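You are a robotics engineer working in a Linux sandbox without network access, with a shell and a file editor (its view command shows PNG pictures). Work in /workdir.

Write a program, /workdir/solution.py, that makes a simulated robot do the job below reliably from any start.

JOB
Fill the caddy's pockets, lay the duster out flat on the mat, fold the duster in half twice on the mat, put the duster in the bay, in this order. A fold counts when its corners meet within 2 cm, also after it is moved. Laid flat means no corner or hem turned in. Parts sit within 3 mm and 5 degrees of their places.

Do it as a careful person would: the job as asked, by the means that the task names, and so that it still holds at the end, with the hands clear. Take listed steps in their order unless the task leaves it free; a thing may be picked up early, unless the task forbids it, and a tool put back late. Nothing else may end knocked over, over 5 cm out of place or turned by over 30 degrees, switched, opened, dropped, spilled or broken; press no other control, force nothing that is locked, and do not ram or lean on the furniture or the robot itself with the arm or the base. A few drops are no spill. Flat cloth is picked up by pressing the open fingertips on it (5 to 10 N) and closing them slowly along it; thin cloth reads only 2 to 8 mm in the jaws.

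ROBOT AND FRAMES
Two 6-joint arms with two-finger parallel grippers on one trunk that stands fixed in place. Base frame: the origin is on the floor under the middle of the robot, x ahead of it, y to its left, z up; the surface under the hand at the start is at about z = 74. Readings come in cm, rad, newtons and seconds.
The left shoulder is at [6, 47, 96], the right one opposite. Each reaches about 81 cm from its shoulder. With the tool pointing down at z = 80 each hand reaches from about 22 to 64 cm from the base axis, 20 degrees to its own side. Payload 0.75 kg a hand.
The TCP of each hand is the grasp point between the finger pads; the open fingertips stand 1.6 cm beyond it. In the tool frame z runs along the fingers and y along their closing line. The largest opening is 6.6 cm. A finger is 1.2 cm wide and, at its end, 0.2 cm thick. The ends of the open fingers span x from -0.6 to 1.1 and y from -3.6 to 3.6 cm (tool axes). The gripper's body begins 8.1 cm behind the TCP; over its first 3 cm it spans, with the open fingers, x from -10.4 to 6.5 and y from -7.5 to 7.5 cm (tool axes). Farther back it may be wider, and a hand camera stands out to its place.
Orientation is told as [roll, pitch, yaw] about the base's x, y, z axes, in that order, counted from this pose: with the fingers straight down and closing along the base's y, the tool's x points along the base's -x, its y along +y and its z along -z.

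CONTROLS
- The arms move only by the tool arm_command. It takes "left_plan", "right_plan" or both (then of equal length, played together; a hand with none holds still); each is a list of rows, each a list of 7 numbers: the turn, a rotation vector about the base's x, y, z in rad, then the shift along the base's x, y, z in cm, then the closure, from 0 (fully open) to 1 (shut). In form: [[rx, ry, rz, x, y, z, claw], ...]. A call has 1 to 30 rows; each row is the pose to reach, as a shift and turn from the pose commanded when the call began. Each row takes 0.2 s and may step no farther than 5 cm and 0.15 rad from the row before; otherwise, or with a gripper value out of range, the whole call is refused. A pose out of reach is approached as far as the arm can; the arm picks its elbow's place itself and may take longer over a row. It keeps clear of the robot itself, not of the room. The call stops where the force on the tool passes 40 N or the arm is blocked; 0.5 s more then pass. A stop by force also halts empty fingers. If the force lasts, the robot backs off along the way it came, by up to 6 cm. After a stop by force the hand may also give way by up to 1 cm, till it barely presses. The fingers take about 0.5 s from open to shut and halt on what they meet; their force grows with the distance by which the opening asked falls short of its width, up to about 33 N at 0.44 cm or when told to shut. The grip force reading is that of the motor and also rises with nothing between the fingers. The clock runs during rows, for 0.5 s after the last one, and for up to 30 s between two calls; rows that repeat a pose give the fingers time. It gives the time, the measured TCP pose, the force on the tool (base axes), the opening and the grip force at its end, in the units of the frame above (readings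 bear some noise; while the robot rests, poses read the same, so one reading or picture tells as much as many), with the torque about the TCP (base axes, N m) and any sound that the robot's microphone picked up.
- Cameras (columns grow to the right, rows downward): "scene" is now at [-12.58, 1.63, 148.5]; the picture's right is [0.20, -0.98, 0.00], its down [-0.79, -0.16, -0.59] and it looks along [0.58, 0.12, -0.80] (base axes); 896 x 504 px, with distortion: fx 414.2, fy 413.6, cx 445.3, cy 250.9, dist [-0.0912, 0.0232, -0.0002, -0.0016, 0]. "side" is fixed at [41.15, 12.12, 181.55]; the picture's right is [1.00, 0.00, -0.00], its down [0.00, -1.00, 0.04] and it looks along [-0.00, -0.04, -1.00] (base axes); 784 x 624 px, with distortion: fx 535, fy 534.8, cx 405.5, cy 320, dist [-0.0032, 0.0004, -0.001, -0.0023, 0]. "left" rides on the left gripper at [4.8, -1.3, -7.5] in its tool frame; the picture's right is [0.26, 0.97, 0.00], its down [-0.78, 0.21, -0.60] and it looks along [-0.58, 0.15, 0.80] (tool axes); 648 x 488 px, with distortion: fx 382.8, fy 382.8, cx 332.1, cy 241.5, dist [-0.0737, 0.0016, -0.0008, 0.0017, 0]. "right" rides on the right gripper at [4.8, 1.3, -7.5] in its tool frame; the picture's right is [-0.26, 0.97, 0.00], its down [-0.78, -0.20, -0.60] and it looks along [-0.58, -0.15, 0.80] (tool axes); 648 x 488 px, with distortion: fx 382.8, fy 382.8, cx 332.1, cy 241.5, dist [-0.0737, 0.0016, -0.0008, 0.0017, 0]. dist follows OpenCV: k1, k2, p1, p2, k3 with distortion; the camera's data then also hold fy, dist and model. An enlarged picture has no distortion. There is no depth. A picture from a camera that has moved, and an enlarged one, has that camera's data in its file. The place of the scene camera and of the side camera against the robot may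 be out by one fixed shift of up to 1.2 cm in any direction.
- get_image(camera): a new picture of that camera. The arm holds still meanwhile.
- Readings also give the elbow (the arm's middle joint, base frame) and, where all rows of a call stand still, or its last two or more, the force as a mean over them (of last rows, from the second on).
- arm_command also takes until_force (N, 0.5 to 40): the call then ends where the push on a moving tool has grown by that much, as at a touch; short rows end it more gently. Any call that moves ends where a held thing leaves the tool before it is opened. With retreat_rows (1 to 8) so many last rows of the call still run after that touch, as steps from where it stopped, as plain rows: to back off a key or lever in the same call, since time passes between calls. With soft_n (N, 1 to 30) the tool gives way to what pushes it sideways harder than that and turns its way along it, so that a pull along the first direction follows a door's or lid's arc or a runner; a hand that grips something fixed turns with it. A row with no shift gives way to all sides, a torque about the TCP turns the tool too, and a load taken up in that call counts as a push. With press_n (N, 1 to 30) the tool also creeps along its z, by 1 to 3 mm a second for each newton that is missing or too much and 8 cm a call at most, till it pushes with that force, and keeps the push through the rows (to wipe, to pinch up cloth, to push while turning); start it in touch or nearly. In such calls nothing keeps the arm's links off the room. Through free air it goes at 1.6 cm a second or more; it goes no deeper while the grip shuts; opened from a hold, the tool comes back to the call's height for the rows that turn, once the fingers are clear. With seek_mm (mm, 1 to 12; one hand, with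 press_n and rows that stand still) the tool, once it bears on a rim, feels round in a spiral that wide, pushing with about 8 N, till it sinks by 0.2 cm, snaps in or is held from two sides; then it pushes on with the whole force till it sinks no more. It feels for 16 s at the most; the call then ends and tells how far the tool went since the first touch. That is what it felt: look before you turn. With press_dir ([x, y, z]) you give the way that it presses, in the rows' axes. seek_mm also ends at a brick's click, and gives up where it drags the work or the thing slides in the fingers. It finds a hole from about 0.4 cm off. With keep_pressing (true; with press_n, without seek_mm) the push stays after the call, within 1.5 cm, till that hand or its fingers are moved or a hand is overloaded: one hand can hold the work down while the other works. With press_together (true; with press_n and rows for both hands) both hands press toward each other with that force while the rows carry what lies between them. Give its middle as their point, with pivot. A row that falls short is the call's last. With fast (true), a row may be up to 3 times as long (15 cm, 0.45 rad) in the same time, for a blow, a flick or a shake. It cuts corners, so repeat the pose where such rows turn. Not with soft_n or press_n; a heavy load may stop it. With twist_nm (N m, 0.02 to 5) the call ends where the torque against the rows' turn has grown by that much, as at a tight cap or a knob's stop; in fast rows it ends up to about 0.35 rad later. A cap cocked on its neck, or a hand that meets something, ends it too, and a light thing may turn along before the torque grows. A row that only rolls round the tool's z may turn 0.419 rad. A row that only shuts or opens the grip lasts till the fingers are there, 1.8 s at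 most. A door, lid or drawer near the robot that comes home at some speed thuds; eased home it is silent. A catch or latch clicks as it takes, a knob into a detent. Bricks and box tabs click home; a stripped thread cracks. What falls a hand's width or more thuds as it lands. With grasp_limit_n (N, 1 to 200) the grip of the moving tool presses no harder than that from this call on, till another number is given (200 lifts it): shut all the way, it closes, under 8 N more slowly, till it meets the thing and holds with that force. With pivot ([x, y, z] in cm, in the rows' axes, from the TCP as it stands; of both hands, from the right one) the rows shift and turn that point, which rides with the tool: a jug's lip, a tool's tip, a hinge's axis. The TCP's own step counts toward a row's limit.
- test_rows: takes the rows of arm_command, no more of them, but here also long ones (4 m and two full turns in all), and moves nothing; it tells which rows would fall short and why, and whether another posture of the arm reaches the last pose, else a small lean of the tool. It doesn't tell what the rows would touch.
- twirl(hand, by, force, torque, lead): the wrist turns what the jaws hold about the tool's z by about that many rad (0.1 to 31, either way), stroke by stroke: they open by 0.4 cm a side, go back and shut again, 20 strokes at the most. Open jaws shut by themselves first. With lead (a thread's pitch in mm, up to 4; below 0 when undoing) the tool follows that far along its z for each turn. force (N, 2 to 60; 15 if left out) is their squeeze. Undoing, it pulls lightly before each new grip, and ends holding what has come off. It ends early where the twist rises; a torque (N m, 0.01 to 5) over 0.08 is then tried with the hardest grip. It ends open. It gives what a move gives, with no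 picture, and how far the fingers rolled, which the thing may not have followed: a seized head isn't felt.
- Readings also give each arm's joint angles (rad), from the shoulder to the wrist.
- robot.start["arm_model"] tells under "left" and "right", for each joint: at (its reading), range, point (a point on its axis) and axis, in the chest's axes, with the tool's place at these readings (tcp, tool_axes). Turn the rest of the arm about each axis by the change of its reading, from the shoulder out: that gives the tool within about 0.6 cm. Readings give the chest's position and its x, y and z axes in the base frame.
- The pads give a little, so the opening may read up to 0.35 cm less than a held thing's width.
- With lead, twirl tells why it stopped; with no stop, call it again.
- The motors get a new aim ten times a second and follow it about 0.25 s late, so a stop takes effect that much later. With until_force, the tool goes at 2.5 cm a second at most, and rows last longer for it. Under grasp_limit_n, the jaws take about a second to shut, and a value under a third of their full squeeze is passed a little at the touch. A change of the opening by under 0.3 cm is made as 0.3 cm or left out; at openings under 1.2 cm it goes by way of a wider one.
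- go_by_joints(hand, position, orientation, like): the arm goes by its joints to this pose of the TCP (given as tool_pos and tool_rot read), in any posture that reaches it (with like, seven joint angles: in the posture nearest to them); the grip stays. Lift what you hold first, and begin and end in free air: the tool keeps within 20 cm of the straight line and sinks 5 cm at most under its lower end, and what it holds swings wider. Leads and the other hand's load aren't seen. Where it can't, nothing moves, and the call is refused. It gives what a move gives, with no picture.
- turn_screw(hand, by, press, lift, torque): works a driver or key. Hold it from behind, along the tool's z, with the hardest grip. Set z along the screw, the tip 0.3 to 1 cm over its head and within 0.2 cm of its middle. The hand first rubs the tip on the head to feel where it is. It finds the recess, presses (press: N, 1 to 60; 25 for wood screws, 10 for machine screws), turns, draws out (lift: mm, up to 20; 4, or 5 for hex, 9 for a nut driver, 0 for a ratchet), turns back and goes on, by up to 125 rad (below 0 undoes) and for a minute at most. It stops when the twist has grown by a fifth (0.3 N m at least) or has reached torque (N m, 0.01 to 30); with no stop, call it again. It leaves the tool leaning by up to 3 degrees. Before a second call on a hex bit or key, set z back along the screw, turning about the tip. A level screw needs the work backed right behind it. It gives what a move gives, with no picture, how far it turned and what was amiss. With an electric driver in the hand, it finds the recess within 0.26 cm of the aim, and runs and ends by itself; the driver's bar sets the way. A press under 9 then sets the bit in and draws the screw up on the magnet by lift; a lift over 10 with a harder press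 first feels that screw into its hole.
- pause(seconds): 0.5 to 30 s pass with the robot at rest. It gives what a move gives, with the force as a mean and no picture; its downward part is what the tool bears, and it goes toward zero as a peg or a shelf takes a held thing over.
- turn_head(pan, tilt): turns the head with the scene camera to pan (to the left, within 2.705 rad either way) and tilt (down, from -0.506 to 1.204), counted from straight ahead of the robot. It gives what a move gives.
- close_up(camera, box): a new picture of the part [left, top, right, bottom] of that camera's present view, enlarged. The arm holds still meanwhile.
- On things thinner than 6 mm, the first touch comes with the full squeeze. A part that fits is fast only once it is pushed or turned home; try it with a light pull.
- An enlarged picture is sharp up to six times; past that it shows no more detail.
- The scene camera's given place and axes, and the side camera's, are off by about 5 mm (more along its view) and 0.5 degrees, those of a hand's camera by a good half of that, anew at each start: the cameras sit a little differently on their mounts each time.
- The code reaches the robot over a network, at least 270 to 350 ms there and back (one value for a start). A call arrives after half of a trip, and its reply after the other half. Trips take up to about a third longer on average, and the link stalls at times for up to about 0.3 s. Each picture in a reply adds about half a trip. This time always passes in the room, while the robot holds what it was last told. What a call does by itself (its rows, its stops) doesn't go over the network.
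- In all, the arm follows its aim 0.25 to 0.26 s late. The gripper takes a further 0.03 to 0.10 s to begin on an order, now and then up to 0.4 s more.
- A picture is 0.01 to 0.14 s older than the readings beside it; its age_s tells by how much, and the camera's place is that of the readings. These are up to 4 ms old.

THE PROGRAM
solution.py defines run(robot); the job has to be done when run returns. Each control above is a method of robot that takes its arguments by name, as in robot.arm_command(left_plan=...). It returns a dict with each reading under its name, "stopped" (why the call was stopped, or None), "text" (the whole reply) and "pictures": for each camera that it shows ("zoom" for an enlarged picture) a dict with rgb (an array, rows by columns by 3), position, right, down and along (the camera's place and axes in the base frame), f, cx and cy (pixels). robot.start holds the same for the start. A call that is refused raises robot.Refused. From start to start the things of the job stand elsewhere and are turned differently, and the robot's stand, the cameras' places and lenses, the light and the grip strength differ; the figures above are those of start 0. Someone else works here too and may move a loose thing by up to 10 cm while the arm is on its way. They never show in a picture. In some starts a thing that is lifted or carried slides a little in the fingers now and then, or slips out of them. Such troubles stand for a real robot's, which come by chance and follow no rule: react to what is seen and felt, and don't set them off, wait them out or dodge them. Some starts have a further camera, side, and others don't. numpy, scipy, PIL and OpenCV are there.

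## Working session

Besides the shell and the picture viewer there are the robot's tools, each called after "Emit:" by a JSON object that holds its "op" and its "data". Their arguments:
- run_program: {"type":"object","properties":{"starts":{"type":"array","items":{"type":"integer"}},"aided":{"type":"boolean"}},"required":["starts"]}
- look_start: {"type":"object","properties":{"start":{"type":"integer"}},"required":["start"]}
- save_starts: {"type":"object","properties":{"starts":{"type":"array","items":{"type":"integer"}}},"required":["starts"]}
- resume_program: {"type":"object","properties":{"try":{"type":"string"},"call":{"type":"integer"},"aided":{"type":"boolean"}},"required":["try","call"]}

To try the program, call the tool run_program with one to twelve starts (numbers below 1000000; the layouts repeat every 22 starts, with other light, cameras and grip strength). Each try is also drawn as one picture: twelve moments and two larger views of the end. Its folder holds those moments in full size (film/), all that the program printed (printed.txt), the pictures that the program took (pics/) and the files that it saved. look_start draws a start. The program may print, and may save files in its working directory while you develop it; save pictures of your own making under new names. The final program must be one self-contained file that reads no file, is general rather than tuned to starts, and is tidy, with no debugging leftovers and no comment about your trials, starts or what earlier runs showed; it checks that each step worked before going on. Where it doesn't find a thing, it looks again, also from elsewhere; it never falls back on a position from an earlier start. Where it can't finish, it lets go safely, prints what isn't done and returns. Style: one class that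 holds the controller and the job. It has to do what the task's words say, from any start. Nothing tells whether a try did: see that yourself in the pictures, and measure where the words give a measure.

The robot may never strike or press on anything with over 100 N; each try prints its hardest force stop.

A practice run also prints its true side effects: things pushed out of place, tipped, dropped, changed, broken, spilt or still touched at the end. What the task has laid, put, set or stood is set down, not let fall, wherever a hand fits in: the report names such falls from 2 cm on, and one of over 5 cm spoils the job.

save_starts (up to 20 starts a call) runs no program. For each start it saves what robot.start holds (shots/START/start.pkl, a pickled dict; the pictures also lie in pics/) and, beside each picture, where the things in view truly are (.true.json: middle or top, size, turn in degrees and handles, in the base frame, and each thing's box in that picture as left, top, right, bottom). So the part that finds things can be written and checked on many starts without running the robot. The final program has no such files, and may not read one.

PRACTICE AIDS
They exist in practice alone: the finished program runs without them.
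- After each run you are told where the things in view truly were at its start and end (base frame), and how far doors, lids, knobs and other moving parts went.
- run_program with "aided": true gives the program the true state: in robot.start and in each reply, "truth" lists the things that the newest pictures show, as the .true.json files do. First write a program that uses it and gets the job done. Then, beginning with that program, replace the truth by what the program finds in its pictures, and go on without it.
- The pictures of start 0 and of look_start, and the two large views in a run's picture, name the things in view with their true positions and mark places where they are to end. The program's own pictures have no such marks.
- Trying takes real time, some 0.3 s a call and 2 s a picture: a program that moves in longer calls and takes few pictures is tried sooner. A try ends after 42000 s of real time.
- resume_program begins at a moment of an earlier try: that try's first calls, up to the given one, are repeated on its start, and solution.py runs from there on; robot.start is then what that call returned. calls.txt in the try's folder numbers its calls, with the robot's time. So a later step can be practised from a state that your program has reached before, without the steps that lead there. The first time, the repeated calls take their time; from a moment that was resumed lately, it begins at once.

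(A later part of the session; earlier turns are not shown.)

View /workdir/v/s.png

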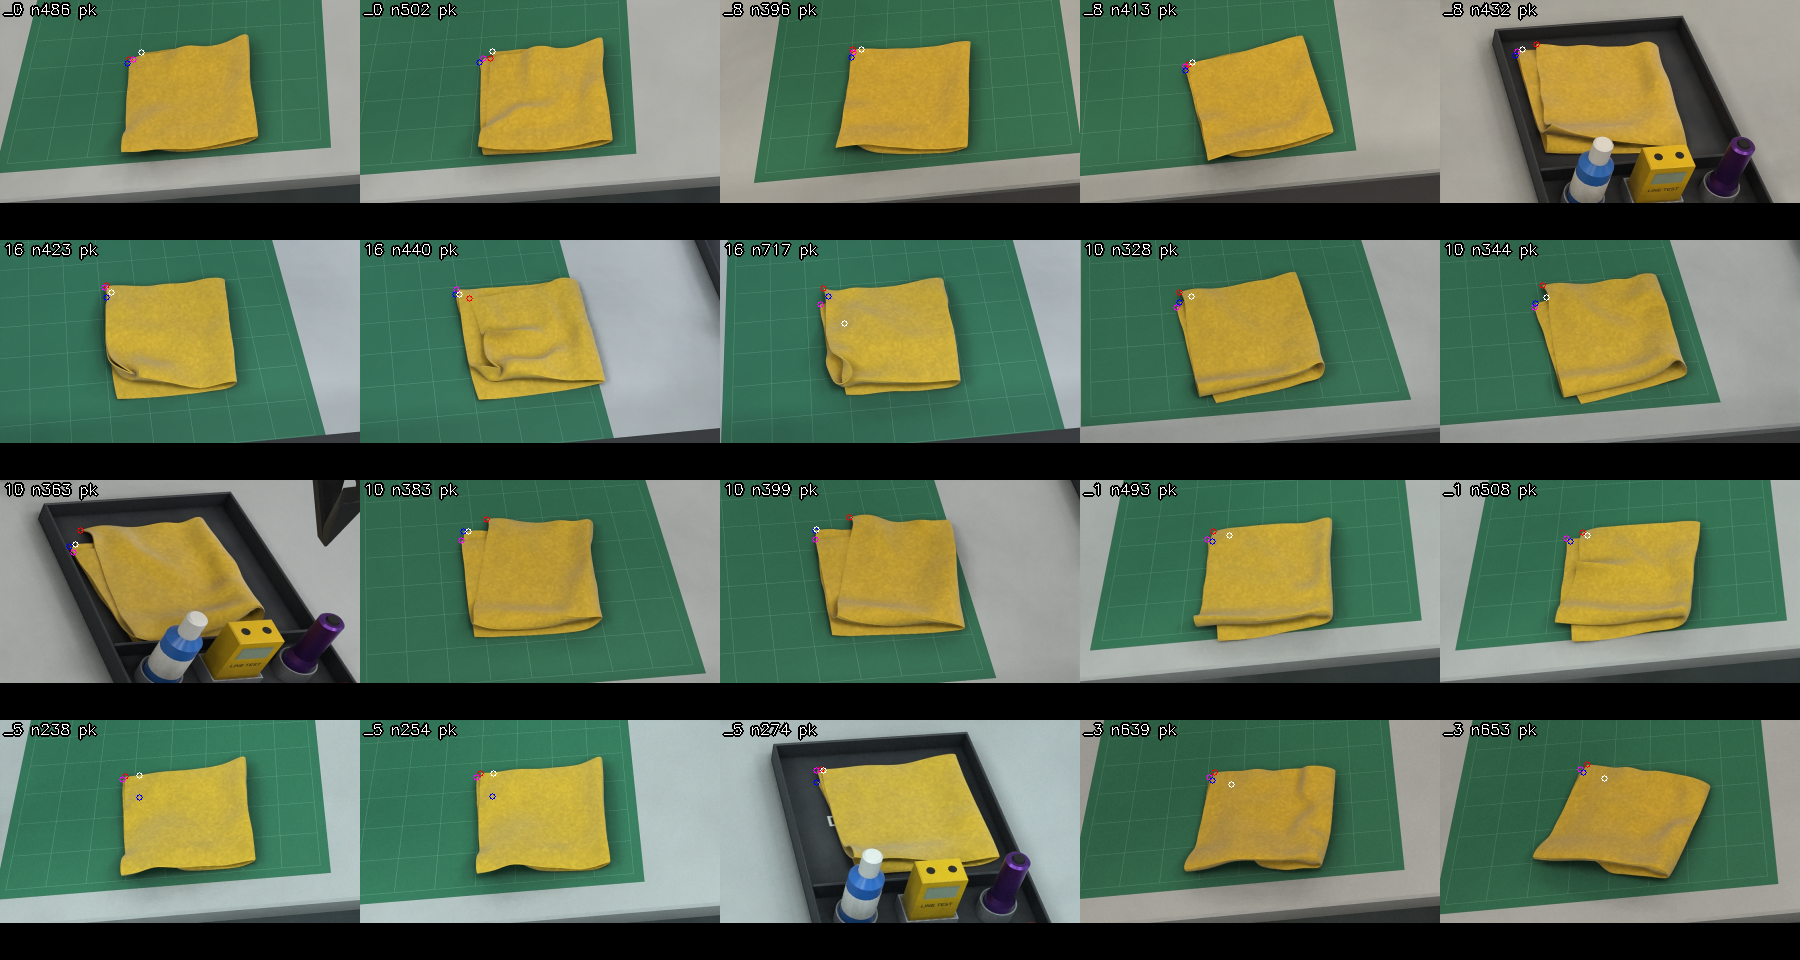

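```bash
cd /workdir; for f in dev/f_078.py dev/src_095/f_duster.py; do echo "=== $f"; awk '/def grip_across|def fold_across|def lead\(|def lead_packet/{p=1} /def see_shape/{p=0} p' $f | cut -c1-170; done; grep -n "def fold_across" -A14 dev/u2.py dev/u2_old.py dev/u1.py | cut -c1-260; for s in 0 3 6 8 13 14; do grep -h "ERR fold1\|FOLD2\|GRIP\|ERR fold2\|ERR held" runs/095_start$s/log.txt | cut -c1-140 | sed "s/^/$s /"; done;  for s in 0 5 8 9 13 14; do grep -h "ERR fold1\|FOLD2\|GRIP\|ERR fold2\|ERR held" runs/080_start$s/log.txt | cut -c1-140 | sed "s/^/$s /"; done
```

```text
=== dev/f_078.py
    def fold_across(self, strip):
        """Fold the strip in half toward the caddy.

        Only at the crease does a plain pinch take both layers. So a ridge is raised there first;
        it runs across the strip, and the fingers then gather it at the strip's middle.
        """
        hand = LEFT if strip.centre[1] > 0 else RIGHT
        crease, ahead = strip.corners[1:3].mean(0), toward(strip.yaw)
        pose = self.stance(hand, at_height(crease + 1.2 * ahead, 0.3), strip.yaw, gap=WIDE_GAP)
        if pose and self.pinch({hand: pose}, WIDE_GAP, strip.centre):
            self.travel({hand: [(pose[0] + 4 * UP,), (pose[0] + 0.5 * UP,), (None, None, 2.0), (pose[0] + 6 * UP,)]}, speed=9)
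            if self.nip(hand, crease + 8 * ahead, strip.yaw):
                self.lay_packet(hand)
                self.let_go([hand], np.array([0, -3.0]))
                return
        self.park(hand)

=== dev/src_095/f_duster.py
    def grip_across(self, strip):
        """Take the strip, which lies along x, by the ridge across it. True if both hands have both its layers."""
        ends, yaws, ahead = middle_line(strip)
        insets = {hand: 1.9 if hand == self.mat_hand() else 2.2 for hand in SIDE}
        poses = {hand: tip_pose(at_height(ends[hand] + insets[hand] * toward(yaws[hand]) + self.ridge_bias * ahead, 0.4),
                                tool_axes(yaws[hand], 0.75)) for hand in SIDE}
        self.come_down(poses, 6.0, 6.0)
        for gaps in ((6, 6, 6, 6, 5.5, 5, 4.5, 4), (4, 3.5, 3, 2.5), (2.5, 2, 1.6, 1.3), (1.3, 0.55, 0, 0)):
            self.travel({hand: [(None, None, gap) for gap in gaps] for hand in SIDE}, rest=1, **pressing(8))
            for hand in SIDE:
                self.aim[hand][0][2] = self.reading(hand)[0][2]
        self.take_up(poses)
        if all(map(self.holds_four_plies, SIDE)):
            return True
        self.correct({hand: (self.pose(hand)[0] + (TABLE + 0.3 - self.tip(hand)[2]) * UP, poses[hand][1])
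                      for hand in SIDE})
        self.travel({hand: [(None, None, gap) for gap in (0, 0, 0, *np.linspace(1.5, WIDE_GAP, 7))] for hand in SIDE},
                    rest=1, **pressing(6))
        self.lift_off(*SIDE)
        return False

    def fold_across(self):
        """Hang the strip from its middle line and lay it down with the new crease toward the robot."""
        hold, y = Bag(facing=True), self.mat.centre[1]
        end = np.array([max(self.mat.centre[0] - 14.5, 34.0), np.clip(0, y - 8.5, y + 8.5)])
        self.hang_between(hold, end + [20, 0], 15.5, speed=10, rest=3)
        self.lay_folded(hold, end, ((19, 10.0, 0.2), (11, 7.9, 0.3), (3.5, 1.5, 0.16), (0, 1.2, 0.08)))

dev/u2.py:49:    def fold_across(s): super().fold_across(); s.pending='fold2'
dev/u2.py-50-    def scoop(s,p):
dev/u2.py-51-        s.note('  before scoop est %.1f'%s.corner_gap(p,1)); ok=super().scoop(p); s.note('SCOOP',ok); s.pic('scoop',p.centre); s.pending='after scoop'; return ok
dev/u2.py-52-    def see_in_bay(s):
dev/u2.py-53-        s.tag='bay'; d=super().see_in_bay(); s.tag=None; s.err4('bay'); s.pending=None
dev/u2.py-54-        if d: s.note('  bay est %.1f'%s.corner_gap(d,1),d.sides,d.blunt,d.centre-s.bay_centre(),'%.0f'%np.degrees(d.yaw),'over %.1f'%(np.abs((d.outline-s.bay_centre())@s.caddy[1][:2,:2])-BAY_HALF).max())
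dev/u2.py-55-        return d
dev/u2.py-56-    def cycle(s):
dev/u2.py-57-        for bad in range(3):
dev/u2.py-58-            try:
dev/u2.py-59-                for p in iter(s.fold_twice,None):
dev/u2.py-60-                    ok=s.stow(p) is not None; s.pic('end',s.bay_centre()); s.note('RESULT',ok,'mat %.1f bay %.1f'%(s.on_mat,s.spread_of()))
dev/u2.py-61-                break
dev/u2.py-62-            except Exception:
dev/u2.py-63-                traceback.print_exc(file=s.out); s.out.flush(); s.travel({h:[(None,None,4.)] for h in SIDE}); s.park(*SIDE)
--
dev/u2_old.py:49:    def fold_across(s): super().fold_across(); s.pending='fold2'
dev/u2_old.py-50-    def scoop(s,p):
dev/u2_old.py-51-        s.note('  before scoop est %.1f'%s.corner_gap(p,1)); ok=super().scoop(p); s.note('SCOOP',ok); s.pic('scoop',p.centre); s.pending='after scoop'; return ok
dev/u2_old.py-52-    def see_in_bay(s):
dev/u2_old.py-53-        s.tag='bay'; d=super().see_in_bay(); s.tag=None; s.err4('bay'); s.pending=None
dev/u2_old.py-54-        if d: s.note('  bay est %.1f'%s.corner_gap(d,1),d.sides,d.blunt,d.centre-s.bay_centre(),'%.0f'%np.degrees(d.yaw),'over %.1f'%(np.abs((d.outline-s.bay_centre())@s.caddy[1][:2,:2])-BAY_HALF).max())
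dev/u2_old.py-55-        return d
dev/u2_old.py-56-    def cycle(s):
dev/u2_old.py-57-        for bad in range(3):
dev/u2_old.py-58-            try:
dev/u2_old.py-59-                for p in iter(s.fold_twice,None):
dev/u2_old.py-60-                    ok=s.stow(p) is not None; s.pic('end',s.bay_centre()); s.note('RESULT',ok,'mat %.1f bay %.1f'%(s.on_mat,s.spread_of()))
dev/u2_old.py-61-                break
dev/u2_old.py-62-            except Exception:
dev/u2_old.py-63-                traceback.print_exc(file=s.out); s.out.flush(); s.travel({h:[(None,None,4.)] for h in SIDE}); s.park(*SIDE)
--
dev/u1.py:53:    def fold_across(s): super().fold_across(); s.pending='fold2'
dev/u1.py-54-    def scoop(s,p):
dev/u1.py-55-        ok=super().scoop(p); s.note('SCOOP',ok); s.pic('scoop',p.centre); s.pending='after scoop'; return ok
dev/u1.py-56-    def see_in_bay(s):
dev/u1.py-57-        s.tag='bay'; d=super().see_in_bay(); s.tag=None; s.err4('bay')
dev/u1.py-58-        if d: s.note('  bay',d.shape.sides,d.shape.blunt,'%.2f %.2f'%(d.shape.stray,d.shape.skew),is_packet(d.shape),d.centre-s.bay_centre(),'%.0f'%np.degrees(d.shape.yaw),'over %.1f'%(np.abs((d.outline-s.bay_centre())@s.caddy[1][:2,:2])-BAY_HALF)
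dev/u1.py-59-        return d
dev/u1.py-60-    def cycle(s):
dev/u1.py-61-        for bad in range(3):
dev/u1.py-62-            try:
dev/u1.py-63-                for p in iter(s.fold_twice,None):
dev/u1.py-64-                    ok=s.stow(p); s.pic('end',s.bay_centre()); s.note('RESULT',ok,'mat %.1f bay %.1f'%(s.on_mat,s.spread_of()))
dev/u1.py-65-                break
dev/u1.py-66-            except Exception:
dev/u1.py-67-                traceback.print_exc(file=s.out); s.out.flush(); s.travel({h:[(None,None,4.)] for h in SIDE}); s.park(*SIDE)
0 [354|p57|t828|r2802] ERR fold1 [-0.73  4.81 -1.  ] [ 4.23  2.04 -0.3 ] top 2.2
0 [513|p68|t1193|r4204] ERR fold1 [-1.29  0.42  0.  ] [-0.52 -1.09 -2.2 ] top 2.3
0 [525|p70|t1224|r4297] FOLD2 left [48.51  9.77] 5
0 [546|p71|t1279|r4531]   GRIP True [0.35, 0.34]
0 [547|p72|t1279|r4533] ERR held max 22.4 top 4.7 [-1.09  1.02 -2.  ] [21.24  2.6  -2.  ] [21.14  2.7  -1.8 ]
0 [557|p74|t1305|r4657] ERR fold2 max 5.8 top 3.2 [ 4.5  -0.36  0.2 ] [ 4.25 -3.76  0.  ] [ 4.45 -3.66  0.2 ]
3 [208|p43|t465|r1285] ERR fold1 [-0.8  -0.51 -0.1 ] [-1.09 -0.71  0.  ] top 1.9
3 [220|p45|t496|r1377] FOLD2 left [48.15  9.62] 1
3 [236|p46|t536|r1496]   GRIP True [0.35, 0.42]
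3 [237|p47|t536|r1500] ERR held max 21.8 top 3.8 [-0.4 -0.1 -0.2] [20.98  2.57 -0.2 ] [21.29  1.97 -0.1 ]
3 [247|p49|t563|r1653] ERR fold2 max 4.5 top 3.8 [1.2  0.31 0.2 ] [ 3.68  2.53 -0.1 ] [ 3.59  1.73 -0.1 ]
3 [434|p61|t1011|r3356] ERR fold1 [-10.9   -0.29  -0.2 ] [-4.3   0.57  0.  ] top 3.4
6 [204|p43|t467|r1419] ERR fold1 [-0.9  0.6  0. ] [-1.7  0.8  0. ] top 3.5
6 [367|p54|t875|r3035] ERR fold1 [ 0.2 -1.4  0. ] [ 0.3 -1.3 -1.4] top 2.7
6 [406|p58|t976|r3345] ERR fold1 [ 1.71 -1.9   0.  ] [ 0.01 -2.4  -0.4 ] top 3.6
6 [445|p62|t1063|r3683] ERR fold1 [-0.7  0.2  0. ] [-0.7 -0.4 -1.2] top 1.9
6 [457|p64|t1095|r3751] FOLD2 left [42.6  4.3] 4
6 [474|p65|t1144|r3929]   GRIP True [0.31, 0.43]
6 [475|p66|t1144|r3932] ERR held max 21.2 top 5.6 [-0.7 -0.2 -1.3] [20.29  2.56 -1.3 ] [19.89  1.95 -1.3 ]
6 [484|p68|t1165|r4054] ERR fold2 max 3.3 top 2.9 [2.2  0.31 0.  ] [1.89 2.71 0.2 ] [1.49 2.6  0.4 ]
8 [201|p42|t447|r1372] ERR fold1 [ 0.81 -0.99 -0.5 ] [-0.98 -1.31  0.5 ] top 1.9
8 [213|p44|t478|r1430] FOLD2 left [43.27  4.62] 0
8 [233|p45|t540|r1712]   GRIP True [0.46, 0.46]
8 [234|p46|t540|r1716] ERR held max 21.3 top 5.5 [-2.51  0.57  0.4 ] [18.8   0.13  0.  ] [17.7  -0.19  0.4 ]
8 [244|p48|t562|r1800] ERR fold2 max 5.5 top 3.4 [3.89 0.65 0.  ] [1.58 1.82 0.3 ] [-1.5  -0.12  0.9 ]
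8 [376|p56|t872|r3211] ERR fold1 [-0.02  1.7  -1.5 ] [-1.1   0.29  0.  ] top 2.0
8 [388|p58|t903|r3272] FOLD2 left [43.31  4.32] 3
8 [407|p59|t958|r3468]   GRIP False [6.54, 6.54]
8 [408|p60|t958|r3471] FOLD2 left [43.92  4.75] 7
8 [427|p61|t1008|r3708]   GRIP False [6.46, 6.54]
8 [527|p69|t1244|r4698] ERR fold1 [-1.05  3.89 -1.1 ] [-1.19 -1.11  0.7 ] top 3.2
13 [254|p44|t569|r1990] ERR fold1 [ 0.7  0.1 -1.3] [-1.19 -1.21  0.  ] top 2.9
13 [266|p46|t599|r2067] FOLD2 right [41.84 -3.7 ] -1
13 [285|p47|t662|r2353]   GRIP False [6.53, 6.48]
13 [286|p48|t662|r2355] FOLD2 right [41.81 -4.36] 0
13 [304|p49|t721|r2661]   GRIP True [0.36, 0.31]
13 [305|p50|t721|r2664] ERR held max 25.6 top 4.0 [-1.21  1.79 -1.5 ] [24.3   0.06 -1.3 ] [19.67  3.93 -1.5 ]
13 [314|p52|t742|r2749] ERR fold2 max 5.5 top 2.7 [2.59 1.02 0.2 ] [3.79 0.93 0.5 ] [-0.23  4.6   0.  ]
13 [459|p62|t1079|r4049] ERR fold1 [-1.23  3.79  0.  ] [-0.6 -0.5 -0.1] top 3.4
14 [228|p40|t513|r1581] ERR fold1 [ 0.  -0.2 -0.7] [-0.5 -1.6 -1.5] top 2.6
14 [267|p44|t603|r1939] ERR fold1 [ 3.1 -2.   0. ] [-0.8 -2.5 -1. ] top 2.6
14 [305|p47|t700|r2363] ERR fold1 [ 3.1 -2.4  0. ] [-0.6 -3.2 -1.8] top 2.0
14 [364|p52|t835|r2841] ERR fold1 [ 1.  -3.3  0. ] [-5.5 -3.6 -0.9] top 2.5
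14 [468|p58|t1071|r3722] ERR fold1 [ 2.4 -1.1  0. ] [ 0.2 -1.6 -1.1] top 1.8
14 [480|p60|t1102|r3799] FOLD2 left [40.74  2.54] -0
14 [498|p61|t1157|r4005]   GRIP False [6.54, 6.54]
14 [499|p62|t1157|r4006] FOLD2 left [40.58  2.73] -2
14 [516|p63|t1220|r4359]   GRIP True [0.32, 0.38]
14 [517|p64|t1220|r4364] ERR held max 19.7 top 5.7 [-2.3 -0.2 -1.2] [17.1  -3.39 -1.2 ] [17.2  -2.29 -1.  ]
14 [527|p66|t1243|r4468] ERR fold2 max 3.1 top 2.7 [3.  0.9 0. ] [ 1.2 -1.1  0. ] [1.2 0.3 0.5]
0 [272|p54|t616|r2046] ERR fold1 [-4.03 -2.04 -1.4 ] [-1.32 -1.18 -1.6 ] top 2.6
0 [459|p66|t1052|r4507] ERR fold1 [-0.69  0.51 -0.7 ] [ 0.59 -1.01 -2.6 ] top 2.7
0 [543|p72|t1247|r5628] ERR fold1 [-0.81 -0.49 -0.1 ] [-0.41 -0.79 -1.4 ] top 2.0
0 [555|p74|t1278|r5713] FOLD2 A
0 [576|p76|t1343|r5954] ERR held max 22.1 top 4.4 [-0.02 -1.2 ] [21.99 -0.51] [22.09 -1.12]
0 [577|p77|t1343|r5958]   GRIP True
0 [587|p79|t1366|r6055] ERR fold2 max 2.4 top 3.0 [2.11 0.87] [2.31 0.47] [ 1.89 -0.53]
5 [258|p47|t568|r1968] ERR fold1 [-0.2  1.   0.1] [ 0.7 -0.7 -1.6] top 1.7
5 [276|p50|t614|r2072] FOLD2 B
5 [295|p52|t660|r2243] ERR held max 25.5 top 5.4 [-1.3  -1.09] [24.2 -0.6] [21.99 -1.59]
5 [303|p54|t672|r2333] ERR held max 23.0 top 5.9 [-1.2 -0.9] [21.8  -1.09] [19.79 -1.78]
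5 [304|p55|t672|r2338]   GRIP True
5 [314|p57|t696|r2454] ERR fold2 max 4.6 top 2.1 [ 3.39 -1.71] [ 4.4  -1.12] [ 2.19 -2.11]
8 [411|p65|t904|r3581] ERR fold1 [-0.91  0.79 -0.3 ] [-0.31  0.7  -0.5 ] top 2.0
8 [423|p67|t935|r3677] FOLD2 B
8 [442|p69|t981|r3911] ERR held max 21.7 top 5.6 [-1.01  0.89] [20.45  4.05] [19.76  3.54]
8 [452|p71|t996|r4088] ERR held max 21.3 top 5.5 [-0.81  1.09] [20.36  3.15] [19.67  2.84]
8 [453|p72|t996|r4095]   GRIP True
8 [462|p74|t1017|r4272] ERR fold2 max 5.7 top 2.7 [4.15 3.95] [2.88 1.93] [2.58 1.93]
9 [247|p45|t518|r1915] ERR fold1 [-0.3  0.1 -0.1] [-0.3  0.1 -0.1] top 0.9
9 [265|p48|t564|r2009] FOLD2 B
9 [286|p50|t635|r2284] ERR held max 25.0 top 6.1 [-0.6  0.5] [24.3  -1.38] [22.8  -0.08]
9 [297|p52|t676|r2557] ERR held max 21.6 top 6.5 [-0.3  0.6] [21.09 -2.57] [19.6  -1.07]
9 [298|p53|t676|r2563]   GRIP True
9 [307|p55|t697|r2729] ERR fold2 max 3.2 top 2.4 [1.9  0.09] [ 2.   -0.11] [-0.49  1.9 ]
13 [214|p43|t445|r1722] ERR fold1 [-0.1 -0.1 -0.2] [-1.   -0.71 -0.3 ] top 1.9
13 [226|p45|t476|r1801] FOLD2 A
13 [245|p47|t536|r2000] ERR held max 24.7 top 4.5 [-1.7  -0.51] [22.82 -3.55] [20.52 -2.36]
13 [246|p48|t536|r2003]   GRIP True
13 [256|p50|t558|r2088] ERR fold2 max 3.1 top 3.9 [ 2.61 -1.48] [ 2.91 -1.08] [ 0.6 -0.5]
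13 [338|p57|t752|r3068] ERR fold1 [-0.8   0.09 -0.2 ] [-1.3  -0.21 -0.1 ] top 2.0
13 [350|p59|t782|r3179] FOLD2 B
13 [369|p61|t836|r3432] ERR held max 22.2 top 5.3 [-0.5 -0.3] [21.62 -2.25] [20.31 -0.96]
13 [377|p63|t848|r3497] ERR held max 22.2 top 5.2 [-0.8  -0.21] [20.64 -5.86] [19.13 -3.97]
13 [378|p64|t848|r3501]   GRIP True
13 [387|p66|t868|r3619] ERR fold2 max 7.6 top 2.2 [ 2.3  -0.48] [ 3.54 -6.58] [ 2.71 -0.88]
13 [442|p71|t996|r4514] ERR fold1 [-0.21  1.1  -1.1 ] [ 0.3  0.  -1.4] top 1.6
13 [454|p73|t1027|r4626] FOLD2 A
13 [475|p75|t1075|r4856] ERR held max 24.3 top 4.7 [-1.7  -0.21] [22.48  2.55] [22.49  2.15]
13 [476|p76|t1075|r4862]   GRIP True
13 [485|p78|t1096|r5018] ERR fold2 max 5.1 top 2.1 [ 2.71 -1.48] [-0.31  1.6 ] [-1.01  1.69]
13 [563|p84|t1280|r5959] ERR fold1 [-1.31  0.79  0.4 ] [-0.8  -0.01 -0.2 ] top 1.9
13 [575|p86|t1311|r6029] FOLD2 B
13 [594|p88|t1367|r6229] ERR held max 21.4 top 5.6 [-1.1  -0.01] [20.11 -1.36] [20.31 -1.06]
13 [595|p89|t1367|r6233]   GRIP True
13 [605|p91|t1389|r6335] ERR fold2 max 4.7 top 2.0 [ 1.9  -0.39] [-1.62  2.49] [-1.52  2.79]
14 [250|p44|t578|r2122] ERR fold1 [-1.2  0.4  0.1] [-0.7 -0.1 -0.2] top 2.0
14 [262|p46|t610|r2192] FOLD2 B
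14 [283|p48|t658|r2379] ERR held max 24.8 top 4.9 [-0.2  0.4] [24.5   2.42] [22.5   1.22]
14 [293|p50|t674|r2474] ERR held max 23.3 top 5.7 [0.1 0.2] [23.3   0.52] [21.2  -0.48]
14 [294|p51|t674|r2480]   GRIP True
14 [303|p53|t696|r2691] ERR fold2 max 3.7 top 1.9 [0.5 0.5] [0.7 3.5] [-1.   2.4]
14 [419|p61|t969|r4363] ERR fold1 [-4.5 -2.6 -0.4] [-2.1  1.   0. ] top 3.2
14 [458|p64|t1058|r4920] ERR fold1 [-1.2  0.4 -0.4] [-0.9 -0.  -0.2] top 2.0
14 [470|p66|t1090|r5053] FOLD2 A
14 [489|p68|t1139|r5267] ERR held max 24.8 top 4.5 [-0.5  0.5] [24.3   0.32] [22.1  -0.78]
14 [490|p69|t1139|r5273]   GRIP True
14 [499|p71|t1162|r5415] ERR fold2 max 2.4 top 2.7 [1.6 0.4] [2.  0.1] [-0.1 -1. ]
```

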